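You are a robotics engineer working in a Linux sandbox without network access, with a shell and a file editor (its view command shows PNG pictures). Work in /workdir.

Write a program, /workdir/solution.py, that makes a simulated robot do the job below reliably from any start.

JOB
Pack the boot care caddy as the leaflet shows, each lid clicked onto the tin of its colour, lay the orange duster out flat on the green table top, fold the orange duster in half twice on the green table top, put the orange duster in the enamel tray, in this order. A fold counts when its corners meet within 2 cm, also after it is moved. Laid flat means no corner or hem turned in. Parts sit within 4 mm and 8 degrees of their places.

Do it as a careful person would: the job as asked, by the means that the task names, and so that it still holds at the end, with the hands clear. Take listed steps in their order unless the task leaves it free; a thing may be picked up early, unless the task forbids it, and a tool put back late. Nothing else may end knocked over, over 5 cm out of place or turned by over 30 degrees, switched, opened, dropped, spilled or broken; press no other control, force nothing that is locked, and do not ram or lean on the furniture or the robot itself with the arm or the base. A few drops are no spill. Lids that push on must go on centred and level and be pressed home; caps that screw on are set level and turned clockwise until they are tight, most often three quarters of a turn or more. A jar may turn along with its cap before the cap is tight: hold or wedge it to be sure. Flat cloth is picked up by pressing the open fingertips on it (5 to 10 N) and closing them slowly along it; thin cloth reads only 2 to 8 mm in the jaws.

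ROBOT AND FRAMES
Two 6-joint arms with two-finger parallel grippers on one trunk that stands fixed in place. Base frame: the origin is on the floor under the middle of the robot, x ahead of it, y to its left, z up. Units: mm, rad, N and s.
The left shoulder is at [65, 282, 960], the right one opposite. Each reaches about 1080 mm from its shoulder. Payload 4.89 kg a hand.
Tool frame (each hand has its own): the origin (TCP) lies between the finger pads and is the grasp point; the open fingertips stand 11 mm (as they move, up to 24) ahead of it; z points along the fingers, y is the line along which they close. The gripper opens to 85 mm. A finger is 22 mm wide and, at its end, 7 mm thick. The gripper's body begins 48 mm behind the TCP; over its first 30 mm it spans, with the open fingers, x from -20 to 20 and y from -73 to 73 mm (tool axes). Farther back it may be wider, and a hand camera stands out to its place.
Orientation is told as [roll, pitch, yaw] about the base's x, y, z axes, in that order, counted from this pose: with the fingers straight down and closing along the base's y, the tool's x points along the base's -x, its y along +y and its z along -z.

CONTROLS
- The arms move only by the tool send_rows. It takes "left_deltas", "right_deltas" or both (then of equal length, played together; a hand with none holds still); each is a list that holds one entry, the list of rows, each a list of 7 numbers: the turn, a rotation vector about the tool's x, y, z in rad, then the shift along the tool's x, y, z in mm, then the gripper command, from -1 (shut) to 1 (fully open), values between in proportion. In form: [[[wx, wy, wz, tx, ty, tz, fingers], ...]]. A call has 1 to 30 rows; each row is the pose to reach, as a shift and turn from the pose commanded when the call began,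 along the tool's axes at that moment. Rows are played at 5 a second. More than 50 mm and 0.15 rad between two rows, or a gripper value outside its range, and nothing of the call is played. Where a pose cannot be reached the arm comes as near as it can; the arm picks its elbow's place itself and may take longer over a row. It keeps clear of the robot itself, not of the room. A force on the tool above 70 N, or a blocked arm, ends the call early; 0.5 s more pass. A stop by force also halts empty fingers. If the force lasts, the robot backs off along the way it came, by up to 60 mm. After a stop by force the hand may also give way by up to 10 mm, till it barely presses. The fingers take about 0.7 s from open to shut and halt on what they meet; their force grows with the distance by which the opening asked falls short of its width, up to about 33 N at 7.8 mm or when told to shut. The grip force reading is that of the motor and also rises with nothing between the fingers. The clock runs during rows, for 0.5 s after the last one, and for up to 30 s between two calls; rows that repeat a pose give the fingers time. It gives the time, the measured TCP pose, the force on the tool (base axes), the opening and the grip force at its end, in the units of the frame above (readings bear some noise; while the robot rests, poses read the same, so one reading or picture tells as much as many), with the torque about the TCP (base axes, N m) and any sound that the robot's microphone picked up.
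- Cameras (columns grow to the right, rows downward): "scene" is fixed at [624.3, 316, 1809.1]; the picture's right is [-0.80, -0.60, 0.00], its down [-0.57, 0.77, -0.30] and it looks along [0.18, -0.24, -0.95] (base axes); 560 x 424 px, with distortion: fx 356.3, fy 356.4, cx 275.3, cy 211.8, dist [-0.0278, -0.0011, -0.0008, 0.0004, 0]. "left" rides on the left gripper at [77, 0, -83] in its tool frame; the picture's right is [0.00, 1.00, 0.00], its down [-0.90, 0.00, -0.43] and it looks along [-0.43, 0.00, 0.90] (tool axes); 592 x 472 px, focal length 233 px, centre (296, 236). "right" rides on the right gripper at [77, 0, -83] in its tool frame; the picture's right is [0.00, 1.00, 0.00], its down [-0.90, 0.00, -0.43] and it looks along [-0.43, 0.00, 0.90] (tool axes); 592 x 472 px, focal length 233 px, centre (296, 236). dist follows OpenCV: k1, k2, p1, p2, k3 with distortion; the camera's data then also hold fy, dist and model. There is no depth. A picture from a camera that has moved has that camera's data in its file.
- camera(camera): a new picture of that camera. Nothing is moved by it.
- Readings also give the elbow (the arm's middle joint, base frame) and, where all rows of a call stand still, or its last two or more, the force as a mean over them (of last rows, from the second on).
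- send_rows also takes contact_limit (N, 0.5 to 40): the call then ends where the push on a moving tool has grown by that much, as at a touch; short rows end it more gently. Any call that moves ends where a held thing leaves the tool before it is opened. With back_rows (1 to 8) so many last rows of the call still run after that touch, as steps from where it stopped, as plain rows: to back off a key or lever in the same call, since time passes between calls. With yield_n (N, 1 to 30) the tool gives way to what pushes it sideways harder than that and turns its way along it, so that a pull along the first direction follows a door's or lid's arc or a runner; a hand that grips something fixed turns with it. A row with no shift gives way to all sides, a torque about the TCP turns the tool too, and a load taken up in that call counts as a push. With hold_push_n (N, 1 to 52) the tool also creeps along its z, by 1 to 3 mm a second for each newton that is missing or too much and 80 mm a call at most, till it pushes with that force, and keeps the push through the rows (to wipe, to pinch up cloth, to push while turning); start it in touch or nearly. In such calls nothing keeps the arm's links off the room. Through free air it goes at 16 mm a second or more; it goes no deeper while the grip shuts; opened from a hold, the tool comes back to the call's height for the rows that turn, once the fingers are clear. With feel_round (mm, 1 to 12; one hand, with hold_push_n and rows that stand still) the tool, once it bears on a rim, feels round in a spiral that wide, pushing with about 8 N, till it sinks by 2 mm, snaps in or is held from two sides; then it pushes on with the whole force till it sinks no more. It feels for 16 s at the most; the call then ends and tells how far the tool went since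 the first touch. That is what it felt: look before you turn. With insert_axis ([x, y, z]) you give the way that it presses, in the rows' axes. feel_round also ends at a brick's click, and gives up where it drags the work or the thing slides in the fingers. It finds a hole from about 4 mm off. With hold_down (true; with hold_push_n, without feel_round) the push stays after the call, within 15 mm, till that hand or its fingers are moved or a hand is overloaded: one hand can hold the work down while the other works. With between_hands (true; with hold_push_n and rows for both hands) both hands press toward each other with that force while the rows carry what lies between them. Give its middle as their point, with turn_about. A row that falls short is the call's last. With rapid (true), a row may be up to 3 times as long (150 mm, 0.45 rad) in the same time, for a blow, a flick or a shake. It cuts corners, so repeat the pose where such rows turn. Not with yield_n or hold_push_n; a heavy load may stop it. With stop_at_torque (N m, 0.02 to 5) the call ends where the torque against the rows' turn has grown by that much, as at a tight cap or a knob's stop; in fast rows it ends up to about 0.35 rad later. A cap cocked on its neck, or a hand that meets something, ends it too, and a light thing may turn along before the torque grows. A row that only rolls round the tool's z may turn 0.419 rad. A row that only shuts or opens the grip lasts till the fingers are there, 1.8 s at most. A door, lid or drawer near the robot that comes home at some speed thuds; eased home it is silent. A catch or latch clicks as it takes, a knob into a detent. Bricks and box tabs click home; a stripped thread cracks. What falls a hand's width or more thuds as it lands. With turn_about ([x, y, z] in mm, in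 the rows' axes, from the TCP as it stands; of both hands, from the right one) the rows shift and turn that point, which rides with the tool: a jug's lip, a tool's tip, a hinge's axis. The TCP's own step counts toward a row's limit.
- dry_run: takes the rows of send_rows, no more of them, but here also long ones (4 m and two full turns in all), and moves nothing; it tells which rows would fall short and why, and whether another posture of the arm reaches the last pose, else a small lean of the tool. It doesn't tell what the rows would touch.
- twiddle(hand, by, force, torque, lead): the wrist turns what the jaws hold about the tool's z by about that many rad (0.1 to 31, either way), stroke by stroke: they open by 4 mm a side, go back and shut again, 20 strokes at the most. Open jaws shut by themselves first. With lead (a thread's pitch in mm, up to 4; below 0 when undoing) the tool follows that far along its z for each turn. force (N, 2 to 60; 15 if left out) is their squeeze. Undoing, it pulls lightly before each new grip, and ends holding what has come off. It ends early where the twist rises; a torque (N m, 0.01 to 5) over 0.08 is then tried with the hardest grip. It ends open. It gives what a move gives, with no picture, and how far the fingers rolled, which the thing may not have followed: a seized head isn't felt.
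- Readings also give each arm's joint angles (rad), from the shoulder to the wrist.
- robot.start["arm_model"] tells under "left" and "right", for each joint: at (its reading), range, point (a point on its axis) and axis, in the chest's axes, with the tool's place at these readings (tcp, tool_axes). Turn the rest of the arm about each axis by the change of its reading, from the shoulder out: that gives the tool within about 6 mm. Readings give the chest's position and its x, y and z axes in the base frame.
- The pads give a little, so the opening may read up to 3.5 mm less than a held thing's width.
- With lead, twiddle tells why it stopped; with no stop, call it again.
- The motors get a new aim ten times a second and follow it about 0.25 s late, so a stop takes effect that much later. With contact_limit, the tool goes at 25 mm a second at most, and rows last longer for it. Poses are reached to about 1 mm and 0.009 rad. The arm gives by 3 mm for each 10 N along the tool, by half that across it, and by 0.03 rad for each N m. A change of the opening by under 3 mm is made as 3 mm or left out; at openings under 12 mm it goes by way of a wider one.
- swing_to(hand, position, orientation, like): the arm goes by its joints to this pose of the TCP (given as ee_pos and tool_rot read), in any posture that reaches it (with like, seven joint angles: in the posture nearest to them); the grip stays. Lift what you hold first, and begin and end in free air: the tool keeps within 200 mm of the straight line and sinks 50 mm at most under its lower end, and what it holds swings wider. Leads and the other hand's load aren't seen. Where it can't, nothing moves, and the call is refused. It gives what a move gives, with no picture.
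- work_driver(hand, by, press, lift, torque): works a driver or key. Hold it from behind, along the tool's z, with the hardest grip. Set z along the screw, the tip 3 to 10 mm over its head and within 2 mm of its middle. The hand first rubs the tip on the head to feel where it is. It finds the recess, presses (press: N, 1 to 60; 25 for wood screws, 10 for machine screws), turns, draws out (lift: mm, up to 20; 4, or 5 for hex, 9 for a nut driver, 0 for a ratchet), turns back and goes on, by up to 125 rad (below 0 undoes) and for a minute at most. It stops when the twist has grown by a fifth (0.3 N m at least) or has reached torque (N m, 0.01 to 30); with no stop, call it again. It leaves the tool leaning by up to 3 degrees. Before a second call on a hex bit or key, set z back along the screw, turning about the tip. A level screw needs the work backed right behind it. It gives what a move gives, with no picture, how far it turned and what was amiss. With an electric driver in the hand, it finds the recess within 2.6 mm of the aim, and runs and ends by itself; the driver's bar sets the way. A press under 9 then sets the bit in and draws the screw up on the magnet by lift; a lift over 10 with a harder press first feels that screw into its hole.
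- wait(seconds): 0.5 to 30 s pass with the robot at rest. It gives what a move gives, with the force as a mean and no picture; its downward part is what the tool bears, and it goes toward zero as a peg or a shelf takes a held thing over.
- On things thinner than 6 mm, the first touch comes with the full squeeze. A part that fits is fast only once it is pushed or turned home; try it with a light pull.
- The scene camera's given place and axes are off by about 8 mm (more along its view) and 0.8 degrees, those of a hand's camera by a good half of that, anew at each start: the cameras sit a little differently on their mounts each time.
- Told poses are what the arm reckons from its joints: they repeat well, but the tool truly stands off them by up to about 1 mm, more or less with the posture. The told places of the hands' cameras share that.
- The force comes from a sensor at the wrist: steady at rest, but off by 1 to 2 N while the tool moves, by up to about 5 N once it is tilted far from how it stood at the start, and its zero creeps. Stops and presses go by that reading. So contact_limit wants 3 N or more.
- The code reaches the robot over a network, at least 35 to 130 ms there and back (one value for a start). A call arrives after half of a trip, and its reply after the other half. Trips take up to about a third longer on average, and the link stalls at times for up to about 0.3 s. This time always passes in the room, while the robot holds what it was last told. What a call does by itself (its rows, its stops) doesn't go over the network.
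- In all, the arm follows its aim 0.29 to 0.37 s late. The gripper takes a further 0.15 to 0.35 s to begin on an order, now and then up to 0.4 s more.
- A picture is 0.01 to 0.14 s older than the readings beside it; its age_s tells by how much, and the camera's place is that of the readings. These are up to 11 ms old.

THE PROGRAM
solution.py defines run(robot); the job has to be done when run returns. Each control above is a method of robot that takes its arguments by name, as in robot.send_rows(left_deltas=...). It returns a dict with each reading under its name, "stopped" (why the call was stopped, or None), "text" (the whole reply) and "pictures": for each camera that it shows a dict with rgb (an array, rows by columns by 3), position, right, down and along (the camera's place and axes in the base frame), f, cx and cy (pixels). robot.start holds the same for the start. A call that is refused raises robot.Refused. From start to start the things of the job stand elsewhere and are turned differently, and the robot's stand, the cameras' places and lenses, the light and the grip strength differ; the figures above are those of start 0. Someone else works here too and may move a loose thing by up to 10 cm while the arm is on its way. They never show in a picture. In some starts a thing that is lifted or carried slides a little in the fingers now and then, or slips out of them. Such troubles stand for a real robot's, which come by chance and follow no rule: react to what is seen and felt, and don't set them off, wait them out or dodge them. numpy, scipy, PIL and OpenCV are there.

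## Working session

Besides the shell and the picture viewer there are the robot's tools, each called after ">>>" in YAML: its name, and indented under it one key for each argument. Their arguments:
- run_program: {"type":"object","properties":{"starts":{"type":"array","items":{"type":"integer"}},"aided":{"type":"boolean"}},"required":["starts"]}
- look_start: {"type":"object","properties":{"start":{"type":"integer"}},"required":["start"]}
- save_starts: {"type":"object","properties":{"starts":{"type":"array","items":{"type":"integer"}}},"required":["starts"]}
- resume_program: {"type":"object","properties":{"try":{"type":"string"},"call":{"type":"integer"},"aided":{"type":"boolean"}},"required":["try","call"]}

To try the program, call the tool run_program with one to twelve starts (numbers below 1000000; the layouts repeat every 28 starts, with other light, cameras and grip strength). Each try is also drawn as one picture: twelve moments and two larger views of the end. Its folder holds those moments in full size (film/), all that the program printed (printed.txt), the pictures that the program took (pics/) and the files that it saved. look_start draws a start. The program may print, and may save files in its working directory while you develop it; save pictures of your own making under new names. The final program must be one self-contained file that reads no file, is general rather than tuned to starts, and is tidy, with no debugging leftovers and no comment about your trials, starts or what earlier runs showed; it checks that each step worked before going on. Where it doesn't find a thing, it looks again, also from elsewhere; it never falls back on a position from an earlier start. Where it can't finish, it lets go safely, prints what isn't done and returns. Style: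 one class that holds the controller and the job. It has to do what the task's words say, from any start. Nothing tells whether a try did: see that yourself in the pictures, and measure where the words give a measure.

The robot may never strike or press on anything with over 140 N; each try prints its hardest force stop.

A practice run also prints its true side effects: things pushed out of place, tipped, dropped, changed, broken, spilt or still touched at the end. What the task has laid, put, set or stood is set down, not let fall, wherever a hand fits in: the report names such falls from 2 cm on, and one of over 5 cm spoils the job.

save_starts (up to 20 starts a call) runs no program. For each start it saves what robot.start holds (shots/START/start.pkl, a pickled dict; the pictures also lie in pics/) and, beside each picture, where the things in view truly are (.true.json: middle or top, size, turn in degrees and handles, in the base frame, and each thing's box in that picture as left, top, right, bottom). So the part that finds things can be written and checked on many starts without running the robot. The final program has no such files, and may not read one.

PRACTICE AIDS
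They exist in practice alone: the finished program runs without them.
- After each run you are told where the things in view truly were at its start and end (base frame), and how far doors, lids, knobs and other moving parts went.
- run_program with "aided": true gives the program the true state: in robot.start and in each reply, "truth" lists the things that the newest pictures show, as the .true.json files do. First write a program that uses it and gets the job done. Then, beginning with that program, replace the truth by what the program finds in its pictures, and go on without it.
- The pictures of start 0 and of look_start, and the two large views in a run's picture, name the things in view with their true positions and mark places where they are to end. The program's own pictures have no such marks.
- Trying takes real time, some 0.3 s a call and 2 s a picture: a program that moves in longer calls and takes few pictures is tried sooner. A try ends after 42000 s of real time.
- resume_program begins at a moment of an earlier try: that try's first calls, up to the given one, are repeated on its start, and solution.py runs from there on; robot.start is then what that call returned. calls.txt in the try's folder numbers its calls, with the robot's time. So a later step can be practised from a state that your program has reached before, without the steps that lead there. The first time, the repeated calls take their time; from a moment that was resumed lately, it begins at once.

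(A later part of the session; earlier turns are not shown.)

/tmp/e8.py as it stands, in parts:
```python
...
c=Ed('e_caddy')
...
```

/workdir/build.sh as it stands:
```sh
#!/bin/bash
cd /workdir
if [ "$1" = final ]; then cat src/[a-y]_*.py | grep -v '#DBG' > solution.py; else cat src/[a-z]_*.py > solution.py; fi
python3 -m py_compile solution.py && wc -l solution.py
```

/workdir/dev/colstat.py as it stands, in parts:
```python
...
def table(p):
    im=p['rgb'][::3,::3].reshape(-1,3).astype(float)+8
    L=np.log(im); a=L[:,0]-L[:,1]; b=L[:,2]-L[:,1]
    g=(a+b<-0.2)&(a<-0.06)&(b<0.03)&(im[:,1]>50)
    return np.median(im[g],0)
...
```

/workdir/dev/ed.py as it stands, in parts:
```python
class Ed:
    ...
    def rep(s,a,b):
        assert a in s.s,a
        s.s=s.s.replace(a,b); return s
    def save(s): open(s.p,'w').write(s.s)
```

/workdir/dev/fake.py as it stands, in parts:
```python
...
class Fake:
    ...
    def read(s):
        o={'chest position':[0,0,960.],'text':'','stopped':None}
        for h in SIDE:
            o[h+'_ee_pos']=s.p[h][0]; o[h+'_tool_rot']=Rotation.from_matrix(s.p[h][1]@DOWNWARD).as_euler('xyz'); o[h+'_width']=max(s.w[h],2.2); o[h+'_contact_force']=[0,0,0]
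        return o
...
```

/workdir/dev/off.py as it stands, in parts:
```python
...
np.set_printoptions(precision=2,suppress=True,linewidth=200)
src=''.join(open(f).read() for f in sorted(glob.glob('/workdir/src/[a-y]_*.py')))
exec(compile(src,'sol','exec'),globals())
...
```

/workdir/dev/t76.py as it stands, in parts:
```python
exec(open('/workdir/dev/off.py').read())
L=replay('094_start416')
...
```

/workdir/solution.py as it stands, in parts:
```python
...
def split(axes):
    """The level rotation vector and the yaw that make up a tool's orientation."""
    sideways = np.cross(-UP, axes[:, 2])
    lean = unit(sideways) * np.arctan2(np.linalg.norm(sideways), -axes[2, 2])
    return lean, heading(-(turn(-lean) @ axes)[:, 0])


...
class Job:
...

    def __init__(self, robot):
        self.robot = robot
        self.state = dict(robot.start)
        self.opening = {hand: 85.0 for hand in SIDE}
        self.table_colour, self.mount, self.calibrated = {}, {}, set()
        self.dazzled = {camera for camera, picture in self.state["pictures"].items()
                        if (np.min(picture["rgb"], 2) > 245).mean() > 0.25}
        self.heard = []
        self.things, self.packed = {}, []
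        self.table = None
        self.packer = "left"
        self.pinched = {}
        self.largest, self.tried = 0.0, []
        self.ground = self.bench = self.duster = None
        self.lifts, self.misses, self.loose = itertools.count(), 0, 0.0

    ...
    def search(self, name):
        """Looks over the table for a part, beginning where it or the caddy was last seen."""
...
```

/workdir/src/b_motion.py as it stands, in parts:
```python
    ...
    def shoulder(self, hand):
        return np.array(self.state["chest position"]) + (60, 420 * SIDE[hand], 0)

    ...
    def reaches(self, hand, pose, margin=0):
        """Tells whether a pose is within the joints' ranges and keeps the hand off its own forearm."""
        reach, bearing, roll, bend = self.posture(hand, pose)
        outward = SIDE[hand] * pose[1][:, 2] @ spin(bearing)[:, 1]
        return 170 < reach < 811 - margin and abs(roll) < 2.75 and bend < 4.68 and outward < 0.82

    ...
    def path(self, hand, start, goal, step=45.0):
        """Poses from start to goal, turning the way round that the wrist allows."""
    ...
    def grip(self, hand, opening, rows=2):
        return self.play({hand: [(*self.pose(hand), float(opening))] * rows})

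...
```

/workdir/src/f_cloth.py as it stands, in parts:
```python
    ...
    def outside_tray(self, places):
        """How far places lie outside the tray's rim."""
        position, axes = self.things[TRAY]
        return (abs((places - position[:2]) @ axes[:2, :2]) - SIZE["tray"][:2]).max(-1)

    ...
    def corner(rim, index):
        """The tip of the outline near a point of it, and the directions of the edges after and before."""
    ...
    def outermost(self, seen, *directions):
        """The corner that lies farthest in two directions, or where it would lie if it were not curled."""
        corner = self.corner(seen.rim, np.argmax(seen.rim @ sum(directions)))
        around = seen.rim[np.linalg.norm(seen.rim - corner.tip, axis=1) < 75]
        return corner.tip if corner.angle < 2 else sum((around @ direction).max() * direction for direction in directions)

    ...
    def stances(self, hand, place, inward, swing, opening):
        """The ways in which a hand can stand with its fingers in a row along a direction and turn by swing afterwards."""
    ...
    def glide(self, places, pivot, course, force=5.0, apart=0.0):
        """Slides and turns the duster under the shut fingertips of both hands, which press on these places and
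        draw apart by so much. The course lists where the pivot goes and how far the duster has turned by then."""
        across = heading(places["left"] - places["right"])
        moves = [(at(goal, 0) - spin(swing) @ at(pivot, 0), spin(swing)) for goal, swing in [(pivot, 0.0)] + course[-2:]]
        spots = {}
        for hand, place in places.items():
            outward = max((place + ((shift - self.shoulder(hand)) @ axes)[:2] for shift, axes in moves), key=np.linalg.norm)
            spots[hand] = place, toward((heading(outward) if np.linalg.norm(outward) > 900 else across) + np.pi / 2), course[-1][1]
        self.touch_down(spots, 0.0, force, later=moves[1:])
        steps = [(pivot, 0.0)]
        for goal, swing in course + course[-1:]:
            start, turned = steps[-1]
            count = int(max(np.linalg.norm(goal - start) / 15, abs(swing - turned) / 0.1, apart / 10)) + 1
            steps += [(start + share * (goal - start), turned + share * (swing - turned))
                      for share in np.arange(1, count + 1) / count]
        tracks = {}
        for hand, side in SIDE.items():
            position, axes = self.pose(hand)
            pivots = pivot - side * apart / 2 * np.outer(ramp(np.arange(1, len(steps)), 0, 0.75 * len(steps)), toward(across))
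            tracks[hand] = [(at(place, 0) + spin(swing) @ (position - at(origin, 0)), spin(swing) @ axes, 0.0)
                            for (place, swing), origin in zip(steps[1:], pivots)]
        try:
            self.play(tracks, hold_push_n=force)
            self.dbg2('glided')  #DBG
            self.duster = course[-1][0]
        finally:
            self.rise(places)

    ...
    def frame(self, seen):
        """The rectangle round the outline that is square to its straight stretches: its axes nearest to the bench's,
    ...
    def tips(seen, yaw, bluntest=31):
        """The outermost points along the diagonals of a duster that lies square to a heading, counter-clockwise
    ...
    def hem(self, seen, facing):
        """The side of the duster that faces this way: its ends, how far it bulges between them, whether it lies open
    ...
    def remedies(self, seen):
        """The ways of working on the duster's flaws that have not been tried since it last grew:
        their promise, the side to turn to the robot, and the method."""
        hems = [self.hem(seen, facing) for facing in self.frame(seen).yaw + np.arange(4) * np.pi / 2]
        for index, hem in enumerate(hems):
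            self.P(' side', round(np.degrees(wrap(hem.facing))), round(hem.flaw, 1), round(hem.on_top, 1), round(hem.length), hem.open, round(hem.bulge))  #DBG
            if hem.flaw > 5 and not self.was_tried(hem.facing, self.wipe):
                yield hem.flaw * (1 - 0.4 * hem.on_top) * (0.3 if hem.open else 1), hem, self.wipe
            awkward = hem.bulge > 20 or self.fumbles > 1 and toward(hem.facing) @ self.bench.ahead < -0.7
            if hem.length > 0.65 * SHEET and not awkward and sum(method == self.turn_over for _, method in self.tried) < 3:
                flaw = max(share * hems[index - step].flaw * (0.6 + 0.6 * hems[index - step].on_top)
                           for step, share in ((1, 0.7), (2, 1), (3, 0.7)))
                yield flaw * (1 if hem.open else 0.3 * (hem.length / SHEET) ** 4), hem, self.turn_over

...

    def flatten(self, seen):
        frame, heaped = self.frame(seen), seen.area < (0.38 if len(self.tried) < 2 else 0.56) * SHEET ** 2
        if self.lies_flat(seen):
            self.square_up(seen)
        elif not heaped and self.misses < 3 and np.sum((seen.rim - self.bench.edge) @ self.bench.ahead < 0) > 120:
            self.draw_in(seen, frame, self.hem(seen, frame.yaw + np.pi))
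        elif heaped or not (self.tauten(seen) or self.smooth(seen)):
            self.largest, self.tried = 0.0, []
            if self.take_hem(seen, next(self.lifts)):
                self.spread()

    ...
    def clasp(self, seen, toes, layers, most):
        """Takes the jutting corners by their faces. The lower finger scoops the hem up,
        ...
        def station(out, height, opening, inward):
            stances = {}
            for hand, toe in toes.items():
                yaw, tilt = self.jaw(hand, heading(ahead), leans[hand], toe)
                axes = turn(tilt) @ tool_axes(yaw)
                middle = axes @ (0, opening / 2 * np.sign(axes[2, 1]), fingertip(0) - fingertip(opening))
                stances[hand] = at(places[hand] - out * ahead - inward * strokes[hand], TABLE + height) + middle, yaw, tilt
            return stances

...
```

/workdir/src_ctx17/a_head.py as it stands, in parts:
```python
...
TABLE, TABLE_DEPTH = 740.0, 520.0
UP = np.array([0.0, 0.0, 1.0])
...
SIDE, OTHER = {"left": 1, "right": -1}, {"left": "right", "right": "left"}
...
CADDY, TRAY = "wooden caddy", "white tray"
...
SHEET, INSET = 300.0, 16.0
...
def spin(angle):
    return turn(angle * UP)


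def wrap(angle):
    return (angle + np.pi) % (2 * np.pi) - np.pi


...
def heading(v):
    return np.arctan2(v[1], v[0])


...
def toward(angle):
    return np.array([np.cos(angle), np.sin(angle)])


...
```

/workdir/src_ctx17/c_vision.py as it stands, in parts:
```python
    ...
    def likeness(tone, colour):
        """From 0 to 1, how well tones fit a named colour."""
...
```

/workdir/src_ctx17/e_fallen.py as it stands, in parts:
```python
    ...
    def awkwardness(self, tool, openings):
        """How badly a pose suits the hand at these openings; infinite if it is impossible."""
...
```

View /workdir/v/a.png

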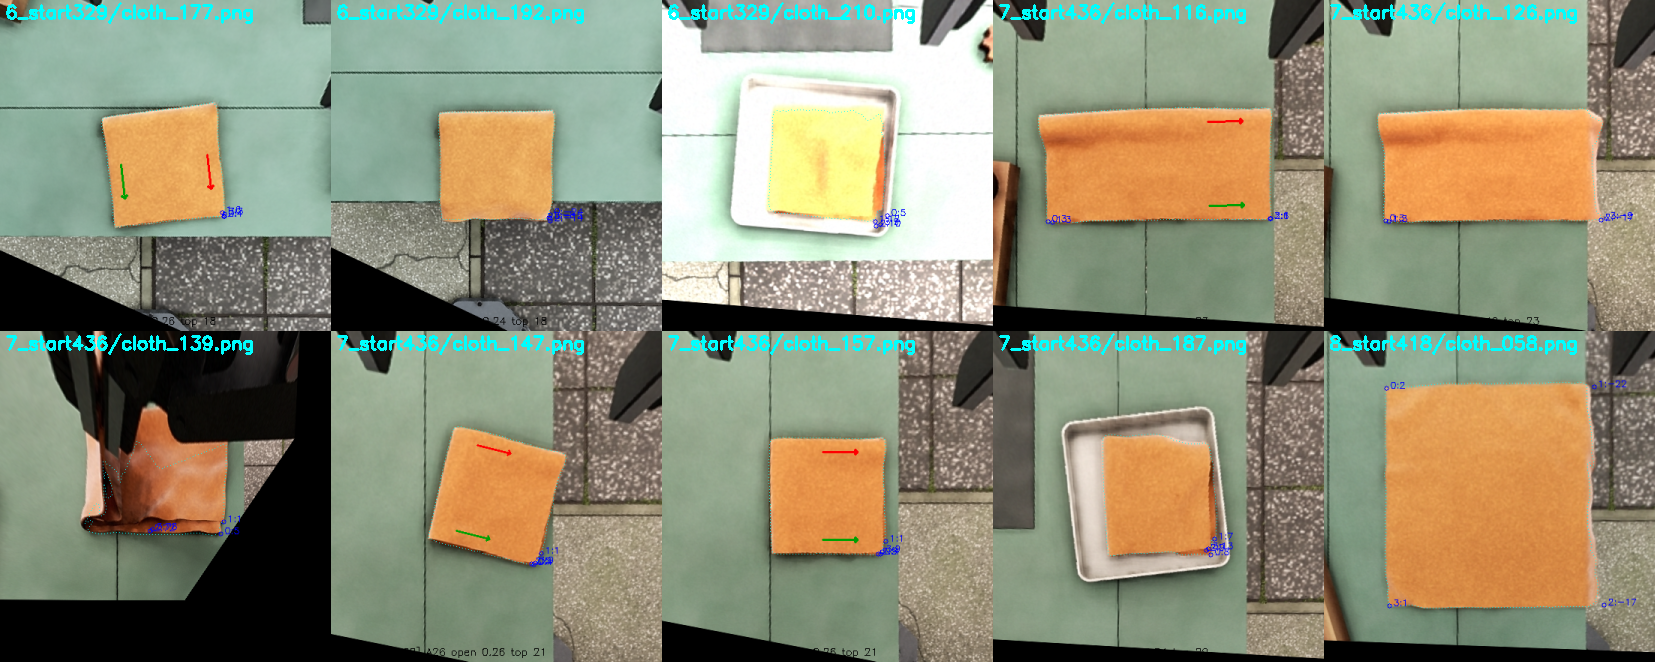

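```bash
cd /workdir; cp -r src src_ctx17b; ./build.sh final; cat > dev/lint.py <<'E'
import ast,re,collections
s=open('/workdir/solution.py').read(); t=ast.parse(s)
names=collections.Counter(re.findall(r'[A-Za-z_]\w*',s))
for n in ast.walk(t):
    if isinstance(n,ast.FunctionDef):
        if len(re.findall(r'(?<!def )\b'+n.name+r'\b',re.sub(r'""".*?"""','',s,flags=re.S)))==0 and n.name!='__init__': print('unused def',n.name)
        st={x.id for x in ast.walk(n) if isinstance(x,ast.Name) and isinstance(x.ctx,ast.Store)}|{a.arg for a in n.args.args+n.args.kwonlyargs}
        ld={x.id for x in ast.walk(n) if isinstance(x,ast.Name) and isinstance(x.ctx,ast.Load)}
        if st-ld-{'_','self'}: print('unused local',n.name,st-ld-{'_','self'})
        if n.end_lineno-n.lineno>48: print('long def',n.name,n.end_lineno-n.lineno)
loads={x.id for x in ast.walk(t) if isinstance(x,ast.Name) and isinstance(x.ctx,ast.Load)}
for n in t.body:
    if isinstance(n,ast.Assign):
        for x in ast.walk(n):
            if isinstance(x,ast.Name) and isinstance(x.ctx,ast.Store) and x.id not in loads: print('unused const',x.id)
    if isinstance(n,(ast.Import,ast.ImportFrom)):
        for a in n.names:
            if (a.asname or a.name) not in loads: print('unused import',a.name)
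import builtins
stores={x.id for x in ast.walk(t) if isinstance(x,ast.Name) and isinstance(x.ctx,ast.Store)}|{x.arg for x in ast.walk(t) if isinstance(x,ast.arg)}|{x.name for x in ast.walk(t) if isinstance(x,(ast.FunctionDef,ast.ClassDef,ast.ExceptHandler))}|{(a.asname or a.name) for x in ast.walk(t) if isinstance(x,(ast.Import,ast.ImportFrom)) for a in x.names}
print('undefined',loads-stores-set(dir(builtins)))
A=[x for x in ast.walk(t) if isinstance(x,ast.Attribute) and isinstance(x.value,ast.Name) and x.value.id=='self']
sa={x.attr for x in A if isinstance(x.ctx,ast.Store)}; la={x.attr for x in A if isinstance(x.ctx,ast.Load)}
print('self unused',sa-la,'self undefined',la-sa-stores)
L=s.split('\n'); print(len(L),collections.Counter(min(len(l)//5*5,140) for l in L if len(l)>120))
print([l for l in L if re.search(r'dbg|DBG|self\.P\(|truth|TODO|open\(',l)])
print('no doc',[n.name for n in ast.walk(t) if isinstance(n,ast.FunctionDef) and not ast.get_docstring(n) and n.end_lineno-n.lineno>7])
E
python3 dev/lint.py; sed -n 1,50p solution.py
```

```text
2397 solution.py
unused local sight_seat {'attempt'}
undefined set()
self unused set() self undefined set()
2398 Counter({120: 34, 130: 13, 125: 12, 135: 4, 140: 2})
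[]
no doc ['__init__', 'project', 'flatten', 'run', 'misfit', 'merit']
"""Packs the boot care caddy, then flattens and folds the duster and lays it in the tray."""
import itertools
import re
from types import SimpleNamespace

import cv2
import numpy as np
from scipy import ndimage
from scipy.optimize import least_squares
from scipy.spatial.transform import Rotation

TABLE, TABLE_DEPTH = 740.0, 520.0
UP = np.array([0.0, 0.0, 1.0])
DOWNWARD = np.diag([-1.0, 1.0, -1.0])
SIDE, OTHER = {"left": 1, "right": -1}, {"left": "right", "right": "left"}
LENS = np.array([77.0, 0.0, -83.0])

# Half length, half width and height of each shape, whose frame sits in the middle of its foot.
SIZE = {"caddy": (125, 58, 26), "tin": (25, 25, 34), "lid": (28.5, 28.5, 12),
        "brush": (48, 14, 34), "bottle": (14, 14, 75), "tray": (100, 95, 25), "top": (300, 260, 30)}
# Where the foot of each part belongs in the caddy's frame, in the order of the leaflet.
SEATS = {"black tin": (-92, 22, 12), "red tin": (-24, 22, 12), "green tin": (44, 22, 12),
         "black lid": (-92, 22, 38), "red lid": (-24, 22, 38), "green lid": (44, 22, 38),
         "black brush": (-62, -35, 12), "yellow brush": (62, -35, 12), "oil bottle": (103, 22, 12)}
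# Height of the fingertips over the foot of a part when it is gripped.
GRIP_HEIGHT = {"tin": 18, "lid": 2, "brush": 19, "bottle": 27}
# Tilts in degrees at which a fallen part may be set down: it rights itself, or lies ready for the next grip.
RESTS = {"tin": (0, 30, 90), "lid": (0, 30, 50, 66, 90), "brush": (0, 87), "bottle": (0,)}
CADDY, TRAY = "wooden caddy", "white tray"
# The length of the duster's side, and how far from the sides its corners are held.
SHEET, INSET = 300.0, 16.0
# How often the duster is looked at and worked on before it is given up.
ROUNDS = 70
# The bottle's outline as radius and height, from its foot to the top of its cap.
BOTTLE = np.array([(0, 0.9), (14, 0.9), (14, 15.3), (14, 44), (13.8, 51), (8.8, 62.5), (8.8, 73.6), (0, 73.6)])


def unit(v):
    return v / np.maximum(np.linalg.norm(v, axis=-1, keepdims=True), 1e-9)


def turn(vector):
    return Rotation.from_rotvec(vector).as_matrix()


def spin(angle):
    return turn(angle * UP)


def wrap(angle):
```

```bash
cd /workdir; cat > dev/wrap.py <<'E'
import glob,ast,io,tokenize,re,textwrap
W=120
def whole(): return ast.dump(ast.parse(re.sub(r'""".*?"""',lambda m:' '.join(m[0].split()),''.join(open(f).read() for f in sorted(glob.glob('/workdir/src/[a-y]_*.py'))),flags=re.S)))
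before=whole()
for f in sorted(glob.glob('/workdir/src/[a-y]_*.py')):
    s=open(f).read()
    def doc(m):
        if max(map(len,m[0].split('\n')))<=W: return m[0]
        return '\n'.join(textwrap.wrap(' '.join(m[0].split()),W-4,initial_indent=m[1],subsequent_indent=m[1],break_on_hyphens=False))
    s=re.sub(r'^( *)""".*?"""',doc,s,flags=re.S|re.M)
    skip=set()
    while True:
        L=s.split('\n'); pre=0 if f.endswith('a_head.py') or 'class ' in s[:40] else 1
        todo=[i for i,l in enumerate(L) if len(l)>W and '#DBG' not in l and l not in skip]
        if not todo: break
        i=todo[0]; stack=[]; c=[]; prev=None
        for t in tokenize.generate_tokens(io.StringIO('class A:\n'*pre+s).readline):
            row=t.start[0]-1-pre
            if row>i: break
            if row==i and stack and prev.start[0]==t.start[0] and prev.end[1]<=W and t.start[1]>stack[-1]+12:
                rank={'for':0,'if':.2,'else':.3,'or':.2,'and':.4,'+':.7,'-':.7,'&':.7,'*':.9}.get(t.string) if t.start[1]>prev.end[1] else None
                if prev.string==',': rank=.1 if not re.search(r'\bfor [\w, ()]*$|lambda [\w, ]*$',L[i][:t.start[1]]) or re.search(r' in [\w, ()]*$',L[i][:t.start[1]]) else None
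                if rank is not None and stack[-1]+len(L[i])-t.start[1]<=W: c.append((len(stack)+rank-t.start[1]/1000,t.start[1],stack[-1]))
            if t.type==tokenize.OP and t.string in '([{': stack.append(t.end[1])
            if t.type==tokenize.OP and t.string in ')]}': stack.pop()
            prev=t
        if not c or min(c)[0]>2.8: skip.add(L[i]); print('LEFT',f[-12:],L[i]); continue
        _,at,ind=min(c); L[i:i+1]=[L[i][:at].rstrip(),' '*ind+L[i][at:]]; s='\n'.join(L)
        if ind>70: print('DEEP',L[i],L[i+1],sep='\n')
    open(f,'w').write(s)
assert whole()==before
E
python3 dev/wrap.py; grep -n "def sight_seat" -A14 src/e_caddy.py | cut -c1-140
```

```text
LEFT rc/a_head.py              "brush": np.where(z < 20, *(("black bristles", "plain black") if colour == "black" else ("white bristles", colour))),
LEFT /e_fallen.py         solid = np.array([np.mean([self.plan_view(view, places, z, image + 1)[0] for view, image in zip(views, anything)], 0) for z in levels])
LEFT /e_fallen.py             cost = self.awkwardness(take, (span, span + spare)) + 20 * abs(tool[2, 1]) + 40 * abs(roll) + 1.1 * off - spare / 2
LEFT /e_fallen.py                 righting = Rotation.align_vectors([UP], [grip.axes @ at(np.sin(goal) * aside, np.cos(goal))])[0].as_matrix()
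LEFT c/f_cloth.py             box = position + np.array(list(itertools.product((-half_x, half_x), (-half_y, half_y), (0, height)))) @ axes.T
LEFT c/f_cloth.py             clean = shown.all(1) & green[:, -20:].all(1) & ~green[:, :20].any(1) & (self.likeness(tone, "cloth") < 0.5).all(1)
DEEP
        self.things[CADDY] = position + depth * back, self.table.axes * ((1, 1, 1) if axes[:, 1] @ back > 0
                                                                         else (-1, -1, 1))
LEFT c/f_cloth.py             if self.reaches(hand, pose, 6) and max(np.abs(rolls)) < 2.6 and np.ptp(rolls) < abs(swing) + 0.1 and room > 0:
LEFT c/f_cloth.py             return {hand: (at(middle + share * (place - middle) + SIDE[hand] * half * toward(heading(span) + share * swing),
LEFT c/f_cloth.py         if self.outside_tray(seen.rim).min() > 15 or gap < 35 or np.linalg.norm(tray - self.shoulder(hand)) > 1110 or self.misses:
DEEP
        band = ndimage.binary_erosion(inside, iterations=5) & (depth > 0.3 * lack.max()) & (low[0] + SHEET
                                                                                            - out < 2 * depth + 25)
DEEP
        if abs(wrap(heading(self.bench.ahead) - frame.yaw)) > 0.2 or np.linalg.norm(frame.centre
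                                                                                    - self.bench.centre) > 70:
LEFT c/f_cloth.py         if before and short < 158 and frame.fill > 0.9 and all(pointed[:2]) and 275 < np.linalg.norm(tips[0] - tips[1]) < 310:
138:    def sight_seat(self, name, plan, held):
139-        """Hovers over a part's seat until the caddy is seen to stand still; gives how the part is held."""
140-        hand = self.packer
141-        for attempt in range(5):
142-            seat = self.seat(name)[0]
143-            over = self.over_seat(name, plan, held, TABLE + 62 - seat[2])
144-            level = self.carry_height(name, seat) + plan.hold[0][2]
145-            self.travel(hand, over, level, settle=2)
146-            for rise in (0, 70, 160):
147-                if rise:
148-                    self.move(hand, raised(over, rise), settle=2)
149-                if not self.holds(name):
150-                    return None
151-                view = self.look(hand)
152-                held = held if rise else self.see_in_hand(view, name, held) or held
```

```bash
cd /workdir; grep -n -B5 -A3 '"brush": np.where(z < 20' src/a_head.py; grep -n -B3 -A3 'return {hand: (at(middle + share' src/f_cloth.py; grep -n -B3 -A2 'outside_tray(seen.rim).min() > 15' src/f_cloth.py;  grep -n -B2 -A1 'max(np.abs(rolls)) < 2.6' src/f_cloth.py; diff src_ctx17b/f_cloth.py src/f_cloth.py | grep '^>' | grep -v '"""' | cut -c1-125 | head -70
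```

```text
177-    points -= depth[:, None] * normals
178-    radius, z, top = np.hypot(*points.T[:2]), points[:, 2], normals[:, 2] > 0.5
179-    colour = colour.replace("green", "emerald")
180-    looks = {"lid": np.where(top & (abs(radius - 18.5) < 2), "ring", colour),
181-             "tin": np.select([top & (radius > 22), top], ["ring", colour.replace("emerald", "pale")], colour),
182:             "brush": np.where(z < 20, *(("black bristles", "plain black") if colour == "black" else ("white bristles", colour))),
183-             "bottle": np.select([z > 62.5, abs(z - 29.5) < 14.5], ["black", "pale"], "brown")}[shape]
184-    return points - height / 2 * UP, normals, looks
185-
441-        turns = {hand: swing + (wrap(inwards[hand] - swing - before[hand]) if hand in inwards else 0) for hand in hands}
442-
443-        def station(share, level):
444:            return {hand: (at(middle + share * (place - middle) + SIDE[hand] * half * toward(heading(span) + share * swing),
445-                              TABLE + level), before[hand] + share * turns[hand]) for hand in hands}
446-
447-        self.carry(station(0, 100), step=20)
515-        gap = min(self.gap({**poses, OTHER[hand]: self.leaned(OTHER[hand], at(place, TABLE + height), DOWNWARD)})
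516-                  for height in (0, 160))
517-        self.P('steady', self.outside_tray(seen.rim).min(), gap)  #DBG
518:        if self.outside_tray(seen.rim).min() > 15 or gap < 35 or np.linalg.norm(tray - self.shoulder(hand)) > 1110 or self.misses:
519-            return False
520-        self.sweep({OTHER[hand]: (at(place + 40 * unit(place - spot), TABLE + 160), 0.0, np.zeros(3))}, step=45)
328-            rolls = [self.posture(hand, (pose[0], tool_axes(yaw + share * swing)))[2] for share in (0, 0.5, 1)]
329-            room = self.room(pose, opening, self.things)
330:            if self.reaches(hand, pose, 6) and max(np.abs(rolls)) < 2.6 and np.ptp(rolls) < abs(swing) + 0.1 and room > 0:
331-                cost = 40 * abs(pitch) + max(np.abs(rolls)) + 2 * max(8 - room, 0)
>         fits = [fit for fit in fits
>                 if fit and fit.support > 0.6 and fit.shown > 0.7 and abs(fit.pose[0][2] - TABLE) < 20]
>         views = [self.look_at(hand, place, distance, twist, 85)
>                  for distance, twist in ((340, 0), (280, -1.3), (280, 1.3))]
>         return SimpleNamespace(tip=tip if sharp else rim[index], index=index, angle=angle,
>                                inward=toward(heading(after) + angle / 2))
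>         return corner.tip if corner.angle < 2 else sum((around @ direction).max() * direction
>                                                        for direction in directions)
>         return [corner for corner in found
>                 if corner.angle < 2.3 and depth_in(rim, corner.tip + 55 * corner.inward) > 12]
>         self.sweep({hand: (start - 14 * UP + 14 * 0.35 * back, *stance)},
>                    {hand: (goal - 14 * UP + 14 * 0.35 * back, *stance)},
>         self.things[CADDY] = position + depth * back, self.table.axes * ((1, 1, 1) if axes[:, 1] @ back > 0
>                                                                          else (-1, -1, 1))
>                                      facing=snap(heading(centre), heading(ahead)),
>                                      askew=wrap(heading(edge) - heading(ahead)))
>         a share of their way: at a half, the inner finger stays where it is. If it catches nothing, it rises
>             if not self.play({hand: [(position + (opening - width) * drift, axes, width) for width in widths]},
>                              hold_push_n=force):
>                 yaws[hand] = np.clip(yaws[hand] + wrap(inward + self.pinched[hand] - yaws[hand]), middle - 2.7,
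>                                      middle + 2.7)
>         moves = [(at(goal, 0) - spin(swing) @ at(pivot, 0), spin(swing))
>                  for goal, swing in [(pivot, 0.0)] + course[-2:]]
>             outward = max((place + ((shift - self.shoulder(hand)) @ axes)[:2] for shift, axes in moves),
>                           key=np.linalg.norm)
>             spots[hand] = place, toward((heading(outward) if np.linalg.norm(outward) > 900 else across)
>                                         + np.pi / 2), course[-1][1]
>             pivots = pivot - side * apart / 2 * np.outer(ramp(np.arange(1, len(steps)), 0, 0.75 * len(steps)),
>                                                          toward(across))
>         holds += [(corner.tip + 42 * corner.inward, corner.inward, 0.5)
>                   for corner in corners if self.outside_tray(corner.tip) > 20]
>         self.hang(place, length + 45, heading(leftward),
>                   {hand: heading(-side * leftward) for hand, side in SIDE.items()})
>         inside = cv2.fillPoly(np.zeros(out.shape, np.uint8),
>                               [((seen.rim - places[0, 0])[:, ::-1] / 2).astype(np.int32)], 1)
>         band = ndimage.binary_erosion(inside, iterations=5) & (depth > 0.3 * lack.max()) & (low[0] + SHEET
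>                                                                                             - out < 2 * depth + 25)
>         return SimpleNamespace(facing=facing, ends=ends, length=length,
>                                bulge=((seen.rim - ends.mean(0)) @ outward).max(),
>         return next((spot for spot in np.linspace(place, seen.centre, 30) if depth_in(seen.rim, spot) > 22),
>                     seen.centre)
>         swept = np.concatenate([(seen.rim[::10] - middle) @ spin(-share * swing)[:2, :2]
>                                 for share in np.linspace(0, 1, 9)])
>         nearest = min((place - middle) @ spin(-share * swing)[:2, :2] @ bench.ahead for place in places.values()
>                       for share in (0, 1))
>         self.glide(places, hem.middle, [(out, swing)] * 2 * wiping + [(self.bench.centre, swing)],
>                    apart=self.slack(seen, places))
>         places = {hand: self.on_cloth(seen, middle + 60 * frame.ahead + side * 0.37 * row)
>                   for hand, side in SIDE.items()}
>         self.glide(places, middle, [(goal, wrap(heading(bench.aside) - heading(row)))],
>                    apart=self.slack(seen, places) * hem.open)
>             if hem.length > 0.65 * SHEET and not awkward and sum(method == self.turn_over
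>                                                                  for _, method in self.tried) < 3:
>         places = {hand: edge - (3.5 + 10 * abs(toe)) * ahead
>                   + SIDE[hand] * ((SIDE[hand] * across).max() - INSET) * aside
>                 stances[hand] = at(places[hand] - out * ahead - inward * strokes[hand],
>                                    TABLE + height) + middle, yaw, tilt
>         holds = self.clasp(seen, {hand: np.clip(0.25 - side * self.bench.askew / 4, *limits)
>                                   for hand, side in SIDE.items()},
>         if abs(wrap(heading(self.bench.ahead) - frame.yaw)) > 0.2 or np.linalg.norm(frame.centre
>                                                                                     - self.bench.centre) > 70:
>             self.sweep({hand: (at(self.tip(hand), TABLE + 30), *split(self.pose(hand)[1])[::-1])
>                         for hand in self.pinched},
```

```bash
cd /workdir; cat >> dev/ed.py <<'E'
    def loose(s,a,b):
        """replace ignoring whitespace differences"""
        import re
        p=r'\s+'.join(map(re.escape,a.split())); m=re.findall(p,s.s); assert len(m)==1,(len(m),a)
        s.s=re.sub(p,lambda m:b,s.s); return s
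E
cat > /tmp/e.py <<'E'
import sys; sys.path.insert(0,'/workdir/dev')
from ed import Ed
Ed('a_head').loose('''looks = {"lid":''','''brush = ("black bristles", "plain black") if colour == "black" else ("white bristles", colour)
    looks = {"lid":''').loose('''*(("black bristles", "plain black") if colour == "black" else ("white bristles", colour))),''','*brush),').save()
Ed('e_caddy').rep("for attempt in range(5):\n            seat =","for _ in range(5):\n            seat =").save()
Ed('e_fallen').loose('image + 1)[0] for view, image in zip(views, anything)], 0)','image + 1)[0]\n                                   for view, image in zip(views, anything)], 0)').loose(
'cost = self.awkwardness(take, (span, span + spare)) + 20 * abs(tool[2, 1]) + 40 * abs(roll) + 1.1 * off - spare / 2',
'''cost = (self.awkwardness(take, (span, span + spare))
                    + 20 * abs(tool[2, 1]) + 40 * abs(roll) + 1.1 * off - spare / 2)''').loose(
'righting = Rotation.align_vectors([UP], [grip.axes @ at(np.sin(goal) * aside, np.cos(goal))])[0].as_matrix()',
'''upward = grip.axes @ at(np.sin(goal) * aside, np.cos(goal))
                righting = Rotation.align_vectors([UP], [upward])[0].as_matrix()''').save()
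e=Ed('f_cloth')
e.loose('box = position + np.array(list(itertools.product((-half_x, half_x), (-half_y, half_y), (0, height)))) @ axes.T',
'box = position + [*itertools.product((-half_x, half_x), (-half_y, half_y), (0, height))] @ axes.T')
e.loose('clean = shown.all(1) & green[:, -20:].all(1) & ~green[:, :20].any(1) & (self.likeness(tone, "cloth") < 0.5).all(1)',
'''clean = (shown.all(1) & green[:, -20:].all(1) & ~green[:, :20].any(1)
                     & (self.likeness(tone, "cloth") < 0.5).all(1))''')
e.loose('self.things[CADDY] = position + depth * back, self.table.axes * ((1, 1, 1) if axes[:, 1] @ back > 0 else (-1, -1, 1))',
'self.things[CADDY] = position + depth * back, self.table.axes @ spin(np.pi * (axes[:, 1] @ back < 0))')
e.loose('if self.reaches(hand, pose, 6) and max(np.abs(rolls)) < 2.6 and np.ptp(rolls) < abs(swing) + 0.1 and room > 0:',
'''turnable = max(np.abs(rolls)) < 2.6 and np.ptp(rolls) < abs(swing) + 0.1
            if self.reaches(hand, pose, 6) and turnable and room > 0:''')
e.loose('''return {hand: (at(middle + share * (place - middle) + SIDE[hand] * half * toward(heading(span) + share * swing),
TABLE + level), before[hand] + share * turns[hand]) for hand in hands}''',
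'''centre, arm = middle + share * (place - middle), half * toward(heading(span) + share * swing)
            return {hand: (at(centre + SIDE[hand] * arm, TABLE + level), before[hand] + share * turns[hand])
                    for hand in hands}''')
e.loose('if self.outside_tray(seen.rim).min() > 15 or gap < 35 or np.linalg.norm(tray - self.shoulder(hand)) > 1110 or self.misses:',
'''possible = gap > 35 and np.linalg.norm(tray - self.shoulder(hand)) < 1110 and not self.misses
        if self.outside_tray(seen.rim).min() > 15 or not possible:''')
e.loose('band = ndimage.binary_erosion(inside, iterations=5) & (depth > 0.3 * lack.max()) & (low[0] + SHEET - out < 2 * depth + 25)',
'''band = (ndimage.binary_erosion(inside, iterations=5) & (depth > 0.3 * lack.max())
                & (low[0] + SHEET - out < 2 * depth + 25))''')
e.loose('if abs(wrap(heading(self.bench.ahead) - frame.yaw)) > 0.2 or np.linalg.norm(frame.centre - self.bench.centre) > 70:',
'''askew = abs(wrap(heading(self.bench.ahead) - frame.yaw))
        if askew > 0.2 or np.linalg.norm(frame.centre - self.bench.centre) > 70:''')
e.loose('if before and short < 158 and frame.fill > 0.9 and all(pointed[:2]) and 275 < np.linalg.norm(tips[0] - tips[1]) < 310:',
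'''even = all(pointed[:2]) and 275 < np.linalg.norm(tips[0] - tips[1]) < 310
        if before and short < 158 and frame.fill > 0.9 and even:''')
e.loose('return corner.tip if corner.angle < 2 else sum((around @ direction).max() * direction for direction in directions)',
'''uncurled = sum((around @ direction).max() * direction for direction in directions)
        return corner.tip if corner.angle < 2 else uncurled''')
e.loose('if hem.length > 0.65 * SHEET and not awkward and sum(method == self.turn_over for _, method in self.tried) < 3:',
'''turns = sum(method == self.turn_over for _, method in self.tried)
            if hem.length > 0.65 * SHEET and not awkward and turns < 3:''')
e.loose('stances[hand] = at(places[hand] - out * ahead - inward * strokes[hand], TABLE + height) + middle, yaw, tilt',
'''tip = at(places[hand] - out * ahead - inward * strokes[hand], TABLE + height) + middle
                stances[hand] = tip, yaw, tilt''')
e.loose('holds = self.clasp(seen, {hand: np.clip(0.25 - side * self.bench.askew / 4, *limits) for hand, side in SIDE.items()}, layers, most)',
'''toes = {hand: np.clip(0.25 - side * self.bench.askew / 4, *limits) for hand, side in SIDE.items()}
        holds = self.clasp(seen, toes, layers, most)''')
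e.loose('spots[hand] = place, toward((heading(outward) if np.linalg.norm(outward) > 900 else across) + np.pi / 2), course[-1][1]',
'''bearing = heading(outward) if np.linalg.norm(outward) > 900 else across
            spots[hand] = place, toward(bearing + np.pi / 2), course[-1][1]''')
e.rep('''    def flatten(self, seen):
''','''    def flatten(self, seen):
        """Takes one step toward a flat duster: smooths it where that promises to help, else lays it out anew."""
''')
e.save()
E
python3 /tmp/e.py; grep -n "attempt" src/e_caddy.py | cut -c1-150; ./build.sh final; python3 dev/lint.py
```

```text
191:        for attempt in range(3):
198:            if slid > 2.5 and not attempt:
2460 solution.py
long def locate 49
undefined set()
self unused set() self undefined set()
2461 Counter()
[]
no doc ['__init__', 'project', 'run', 'misfit', 'merit', 'station']
```

>>> run_program:
  starts: [430,432,434,437]

```text
start 430: the program ran to its end; ended at 827 s after 414 calls; force stops 0; side effects: none; picture: runs/099_start430/film.png
truly, at the start (base frame, mm): boot care caddy middle [947.0, 277.0, 753.0], turned -75.0 degrees; black polish tin middle [709.0, 285.0, 757.0], turned -89.0 degrees; red polish tin middle [791.0, 96.0, 757.0], turned -129.0 degrees; green polish tin middle [743.0, 385.0, 757.0], turned -14.0 degrees; black shoe brush middle [791.0, 244.0, 757.0], turned -78.0 degrees; yellow shoe brush middle [821.0, 374.0, 757.0], turned -93.0 degrees; leather oil bottle middle [639.0, 77.0, 777.0], turned 9.0 degrees; black tin lid middle [686.0, 170.0, 746.0], turned 116.0 degrees; red tin lid middle [651.0, 403.0, 746.0], turned -107.0 degrees; green tin lid middle [610.0, 312.0, 746.0], turned -53.0 degrees; orange duster middle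 [931.0, -355.0, 761.0], its own corners [[1006.0, -292.0, 746.0], [1015.0, -375.0, 744.0], [841.0, -338.0, 758.0], [913.0, -240.0, 744.0]], 31% lying open; green table top top [850.0, -260.0, 740.0], turned -90.0 degrees; tray top [754.0, -398.0, 744.0], turned -92.0 degrees; enamel tray middle [754.0, -398.0, 752.0], turned -92.0 degrees
truly, at the end (base frame, mm): boot care caddy middle [947.0, 277.0, 753.0], turned -75.0 degrees; black polish tin middle [945.0, 372.0, 769.0], turned -80.0 degrees; red polish tin middle [962.0, 306.0, 769.0], turned -120.0 degrees; green polish tin middle [980.0, 241.0, 769.0], turned -31.0 degrees; black shoe brush middle [897.0, 328.0, 769.0], turned -75.0 degrees; yellow shoe brush middle [930.0, 206.0, 769.0], turned 105.0 degrees; leather oil bottle middle [995.0, 183.0, 789.0], turned -5.0 degrees; black tin lid middle [945.0, 372.0, 783.0], turned 114.0 degrees; red tin lid middle [962.0, 306.0, 783.0], turned -146.0 degrees; green tin lid middle [980.0, 241.0, 783.0], turned -78.0 degrees; orange duster middle [748.0, -407.0, 752.0], its own corners [[672.0, -472.0, 745.0], [672.0, -466.0, 747.0], [672.0, -464.0, 757.0], [672.0, -454.0, 753.0]], 25% lying open; green table top top [850.0, -260.0, 740.0], turned -90.0 degrees; tray top [754.0, -398.0, 744.0], turned -92.0 degrees; enamel tray middle [754.0, -398.0, 752.0], turned -92.0 degrees
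The job is done.

start 432: the program ran to its end; ended at 786 s after 377 calls; force stops 0; side effects: none; picture: runs/099_start432/film.png
truly, at the start (base frame, mm): boot care caddy middle [952.0, 210.0, 753.0], turned 72.0 degrees; black polish tin middle [745.0, 336.0, 757.0], turned -90.0 degrees; red polish tin middle [758.0, 46.0, 757.0], turned 51.0 degrees; green polish tin middle [739.0, 212.0, 757.0], turned -144.0 degrees; black shoe brush middle [816.0, 220.0, 757.0], turned -89.0 degrees; yellow shoe brush middle [822.0, 380.0, 757.0], turned -81.0 degrees; leather oil bottle middle [661.0, 50.0, 777.0], turned -25.0 degrees; black tin lid middle [651.0, 150.0, 746.0], turned -113.0 degrees; red tin lid middle [664.0, 396.0, 746.0], turned -96.0 degrees; green tin lid middle [647.0, 273.0, 746.0], turned -76.0 degrees; orange duster middle [955.0, -353.0, 763.0], its own corners [[993.0, -283.0, 746.0], [1030.0, -337.0, 752.0], [859.0, -375.0, 741.0], [897.0, -260.0, 745.0]], 27% lying open; green table top top [850.0, -260.0, 740.0], turned -90.0 degrees; tray top [731.0, -286.0, 744.0], turned -80.0 degrees; enamel tray middle [731.0, -286.0, 752.0], turned -80.0 degrees; rusty toothed disc middle [880.0, -590.0, 746.0], turned -90.0 degrees
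truly, at the end (base frame, mm): boot care caddy middle [992.0, 209.0, 753.0], turned 82.0 degrees; red polish tin middle [966.0, 189.0, 769.0], turned 71.0 degrees; green polish tin middle [976.0, 257.0, 769.0], turned -123.0 degrees; black shoe brush middle [1016.0, 144.0, 769.0], turned 81.0 degrees; yellow shoe brush middle [1033.0, 267.0, 769.0], turned 82.0 degrees; leather oil bottle middle [984.0, 314.0, 789.0], turned 57.0 degrees; black tin lid middle [956.0, 122.0, 783.0], turned -106.0 degrees; red tin lid middle [966.0, 189.0, 783.0], turned -76.0 degrees; green tin lid middle [976.0, 257.0, 783.0], turned -43.0 degrees; orange duster middle [728.0, -297.0, 751.0], its own corners [[665.0, -371.0, 750.0], [662.0, -369.0, 749.0], [671.0, -375.0, 747.0], [670.0, -378.0, 745.0]], 26% lying open; green table top top [850.0, -260.0, 740.0], turned -90.0 degrees; tray top [731.0, -286.0, 744.0], turned -80.0 degrees; enamel tray middle [731.0, -286.0, 752.0], turned -80.0 degrees
The job is done.

start 434: the program ran to its end; ended at 1583 s after 725 calls; force stops 0; side effects: none; picture: runs/099_start434/film.png
truly, at the start (base frame, mm): boot care caddy middle [928.0, 141.0, 753.0], turned 104.0 degrees; black polish tin middle [721.0, 298.0, 757.0], turned 11.0 degrees; red polish tin middle [651.0, 220.0, 757.0], turned -103.0 degrees; green polish tin middle [751.0, 393.0, 757.0], turned -97.0 degrees; black shoe brush middle [749.0, 178.0, 757.0], turned -101.0 degrees; yellow shoe brush middle [862.0, 367.0, 757.0], turned -79.0 degrees; leather oil bottle middle [796.0, 82.0, 777.0], turned 53.0 degrees; black tin lid middle [649.0, 427.0, 746.0], turned -14.0 degrees; red tin lid middle [637.0, 298.0, 746.0], turned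 -176.0 degrees; green tin lid middle [675.0, 57.0, 746.0], turned -166.0 degrees; orange duster middle [956.0, -359.0, 762.0], its own corners [[1018.0, -285.0, 744.0], [1033.0, -343.0, 749.0], [842.0, -368.0, 741.0], [925.0, -268.0, 747.0]], 26% lying open; green table top top [850.0, -260.0, 740.0], turned -90.0 degrees; tray top [745.0, -221.0, 744.0], turned -105.0 degrees; enamel tray middle [745.0, -221.0, 752.0], turned -105.0 degrees
truly, at the end (base frame, mm): boot care caddy middle [966.0, 135.0, 753.0], turned 91.0 degrees; black polish tin middle [945.0, 42.0, 769.0], turned -18.0 degrees; red polish tin middle [944.0, 111.0, 769.0], turned -132.0 degrees; green polish tin middle [943.0, 178.0, 769.0], turned -126.0 degrees; black shoe brush middle [1001.0, 72.0, 769.0], turned 91.0 degrees; yellow shoe brush middle [1000.0, 196.0, 769.0], turned -89.0 degrees; leather oil bottle middle [942.0, 239.0, 789.0], turned -1.0 degrees; black tin lid middle [945.0, 42.0, 783.0], turned -55.0 degrees; red tin lid middle [944.0, 111.0, 783.0], turned 142.0 degrees; green tin lid middle [943.0, 178.0, 783.0], turned 178.0 degrees; orange duster middle [734.0, -236.0, 751.0], its own corners [[651.0, -285.0, 747.0], [647.0, -282.0, 747.0], [646.0, -284.0, 745.0], [654.0, -284.0, 753.0]], 25% lying open; green table top top [850.0, -260.0, 740.0], turned -90.0 degrees; tray top [745.0, -221.0, 744.0], turned -105.0 degrees; enamel tray middle [745.0, -221.0, 752.0], turned -105.0 degrees
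The job is done.

start 437: the program ran to its end; ended at 1075 s after 520 calls; force stops 0; side effects: none; picture: runs/099_start437/film.png
truly, at the start (base frame, mm): boot care caddy middle [926.0, 202.0, 753.0], turned -94.0 degrees; black polish tin middle [808.0, 147.0, 757.0], turned -93.0 degrees; red polish tin middle [759.0, -19.0, 757.0], turned -28.0 degrees; green polish tin middle [740.0, 235.0, 757.0], turned -105.0 degrees; black shoe brush middle [645.0, 2.0, 757.0], turned -79.0 degrees; yellow shoe brush middle [806.0, 279.0, 757.0], turned -87.0 degrees; leather oil bottle middle [944.0, -21.0, 777.0], turned -86.0 degrees; black tin lid middle [709.0, 109.0, 746.0], turned 164.0 degrees; red tin lid middle [658.0, 298.0, 746.0], turned -92.0 degrees; green tin lid middle [657.0, 209.0, 746.0], turned -84.0 degrees; orange duster middle [961.0, -448.0, 762.0], its own corners [[1008.0, -375.0, 756.0], [1029.0, -415.0, 749.0], [854.0, -442.0, 741.0], [925.0, -343.0, 744.0]], 27% lying open; green table top top [850.0, -360.0, 740.0], turned -90.0 degrees; tray top [754.0, -312.0, 744.0], turned -93.0 degrees; enamel tray middle [754.0, -312.0, 752.0], turned -93.0 degrees
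truly, at the end (base frame, mm): boot care caddy middle [968.0, 204.0, 753.0], turned -90.0 degrees; black polish tin middle [988.0, 296.0, 769.0], turned -74.0 degrees; red polish tin middle [990.0, 228.0, 769.0], turned -2.0 degrees; green polish tin middle [989.0, 161.0, 769.0], turned -111.0 degrees; black shoe brush middle [932.0, 265.0, 769.0], turned 90.0 degrees; yellow shoe brush middle [932.0, 141.0, 769.0], turned -90.0 degrees; leather oil bottle middle [990.0, 101.0, 789.0], turned -140.0 degrees; black tin lid middle [988.0, 296.0, 783.0], turned -133.0 degrees; red tin lid middle [990.0, 228.0, 783.0], turned -54.0 degrees; green tin lid middle [989.0, 161.0, 783.0], turned -115.0 degrees; orange duster middle [748.0, -322.0, 751.0], its own corners [[670.0, -380.0, 748.0], [674.0, -382.0, 747.0], [672.0, -385.0, 745.0], [674.0, -378.0, 750.0]], 25% lying open; green table top top [850.0, -360.0, 740.0], turned -90.0 degrees; tray top [754.0, -312.0, 744.0], turned -93.0 degrees; enamel tray middle [754.0, -312.0, 752.0], turned -93.0 degrees
The job is done.
```

```bash
cd /workdir; cp solution.py final_099.py; ls runs/099_start430/pics/*.png | tail -14 | tr '\n' ' '; python3 - <<'E'
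import cv2,glob,numpy as np
F=sorted(glob.glob('runs/099_start430/pics/*.png'),key=lambda f:int(f.split('/')[-1].split('_')[0]))[-12:]
ims=[]
for f in F:
    im=cv2.imread(f)[0:400,96:496].copy(); cv2.putText(im,f.split('/')[-1],(5,15),0,.5,(255,255,0)); ims.append(im)
cv2.imwrite('v/a.png',np.vstack([np.hstack(ims[i:i+4]) for i in (0,4,8)]))
E
```

```text
runs/099_start430/pics/345_left.png runs/099_start430/pics/356_left.png runs/099_start430/pics/366_left.png runs/099_start430/pics/380_left.png runs/099_start430/pics/381_right.png runs/099_start430/pics/389_left.png runs/099_start430/pics/399_left.png runs/099_start430/pics/410_left.png runs/099_start430/pics/424_left.png runs/099_start430/pics/425_right.png runs/099_start430/pics/432_left.png runs/099_start430/pics/435_right.png runs/099_start430/pics/446_left.png runs/099_start430/pics/465_right.png 
```

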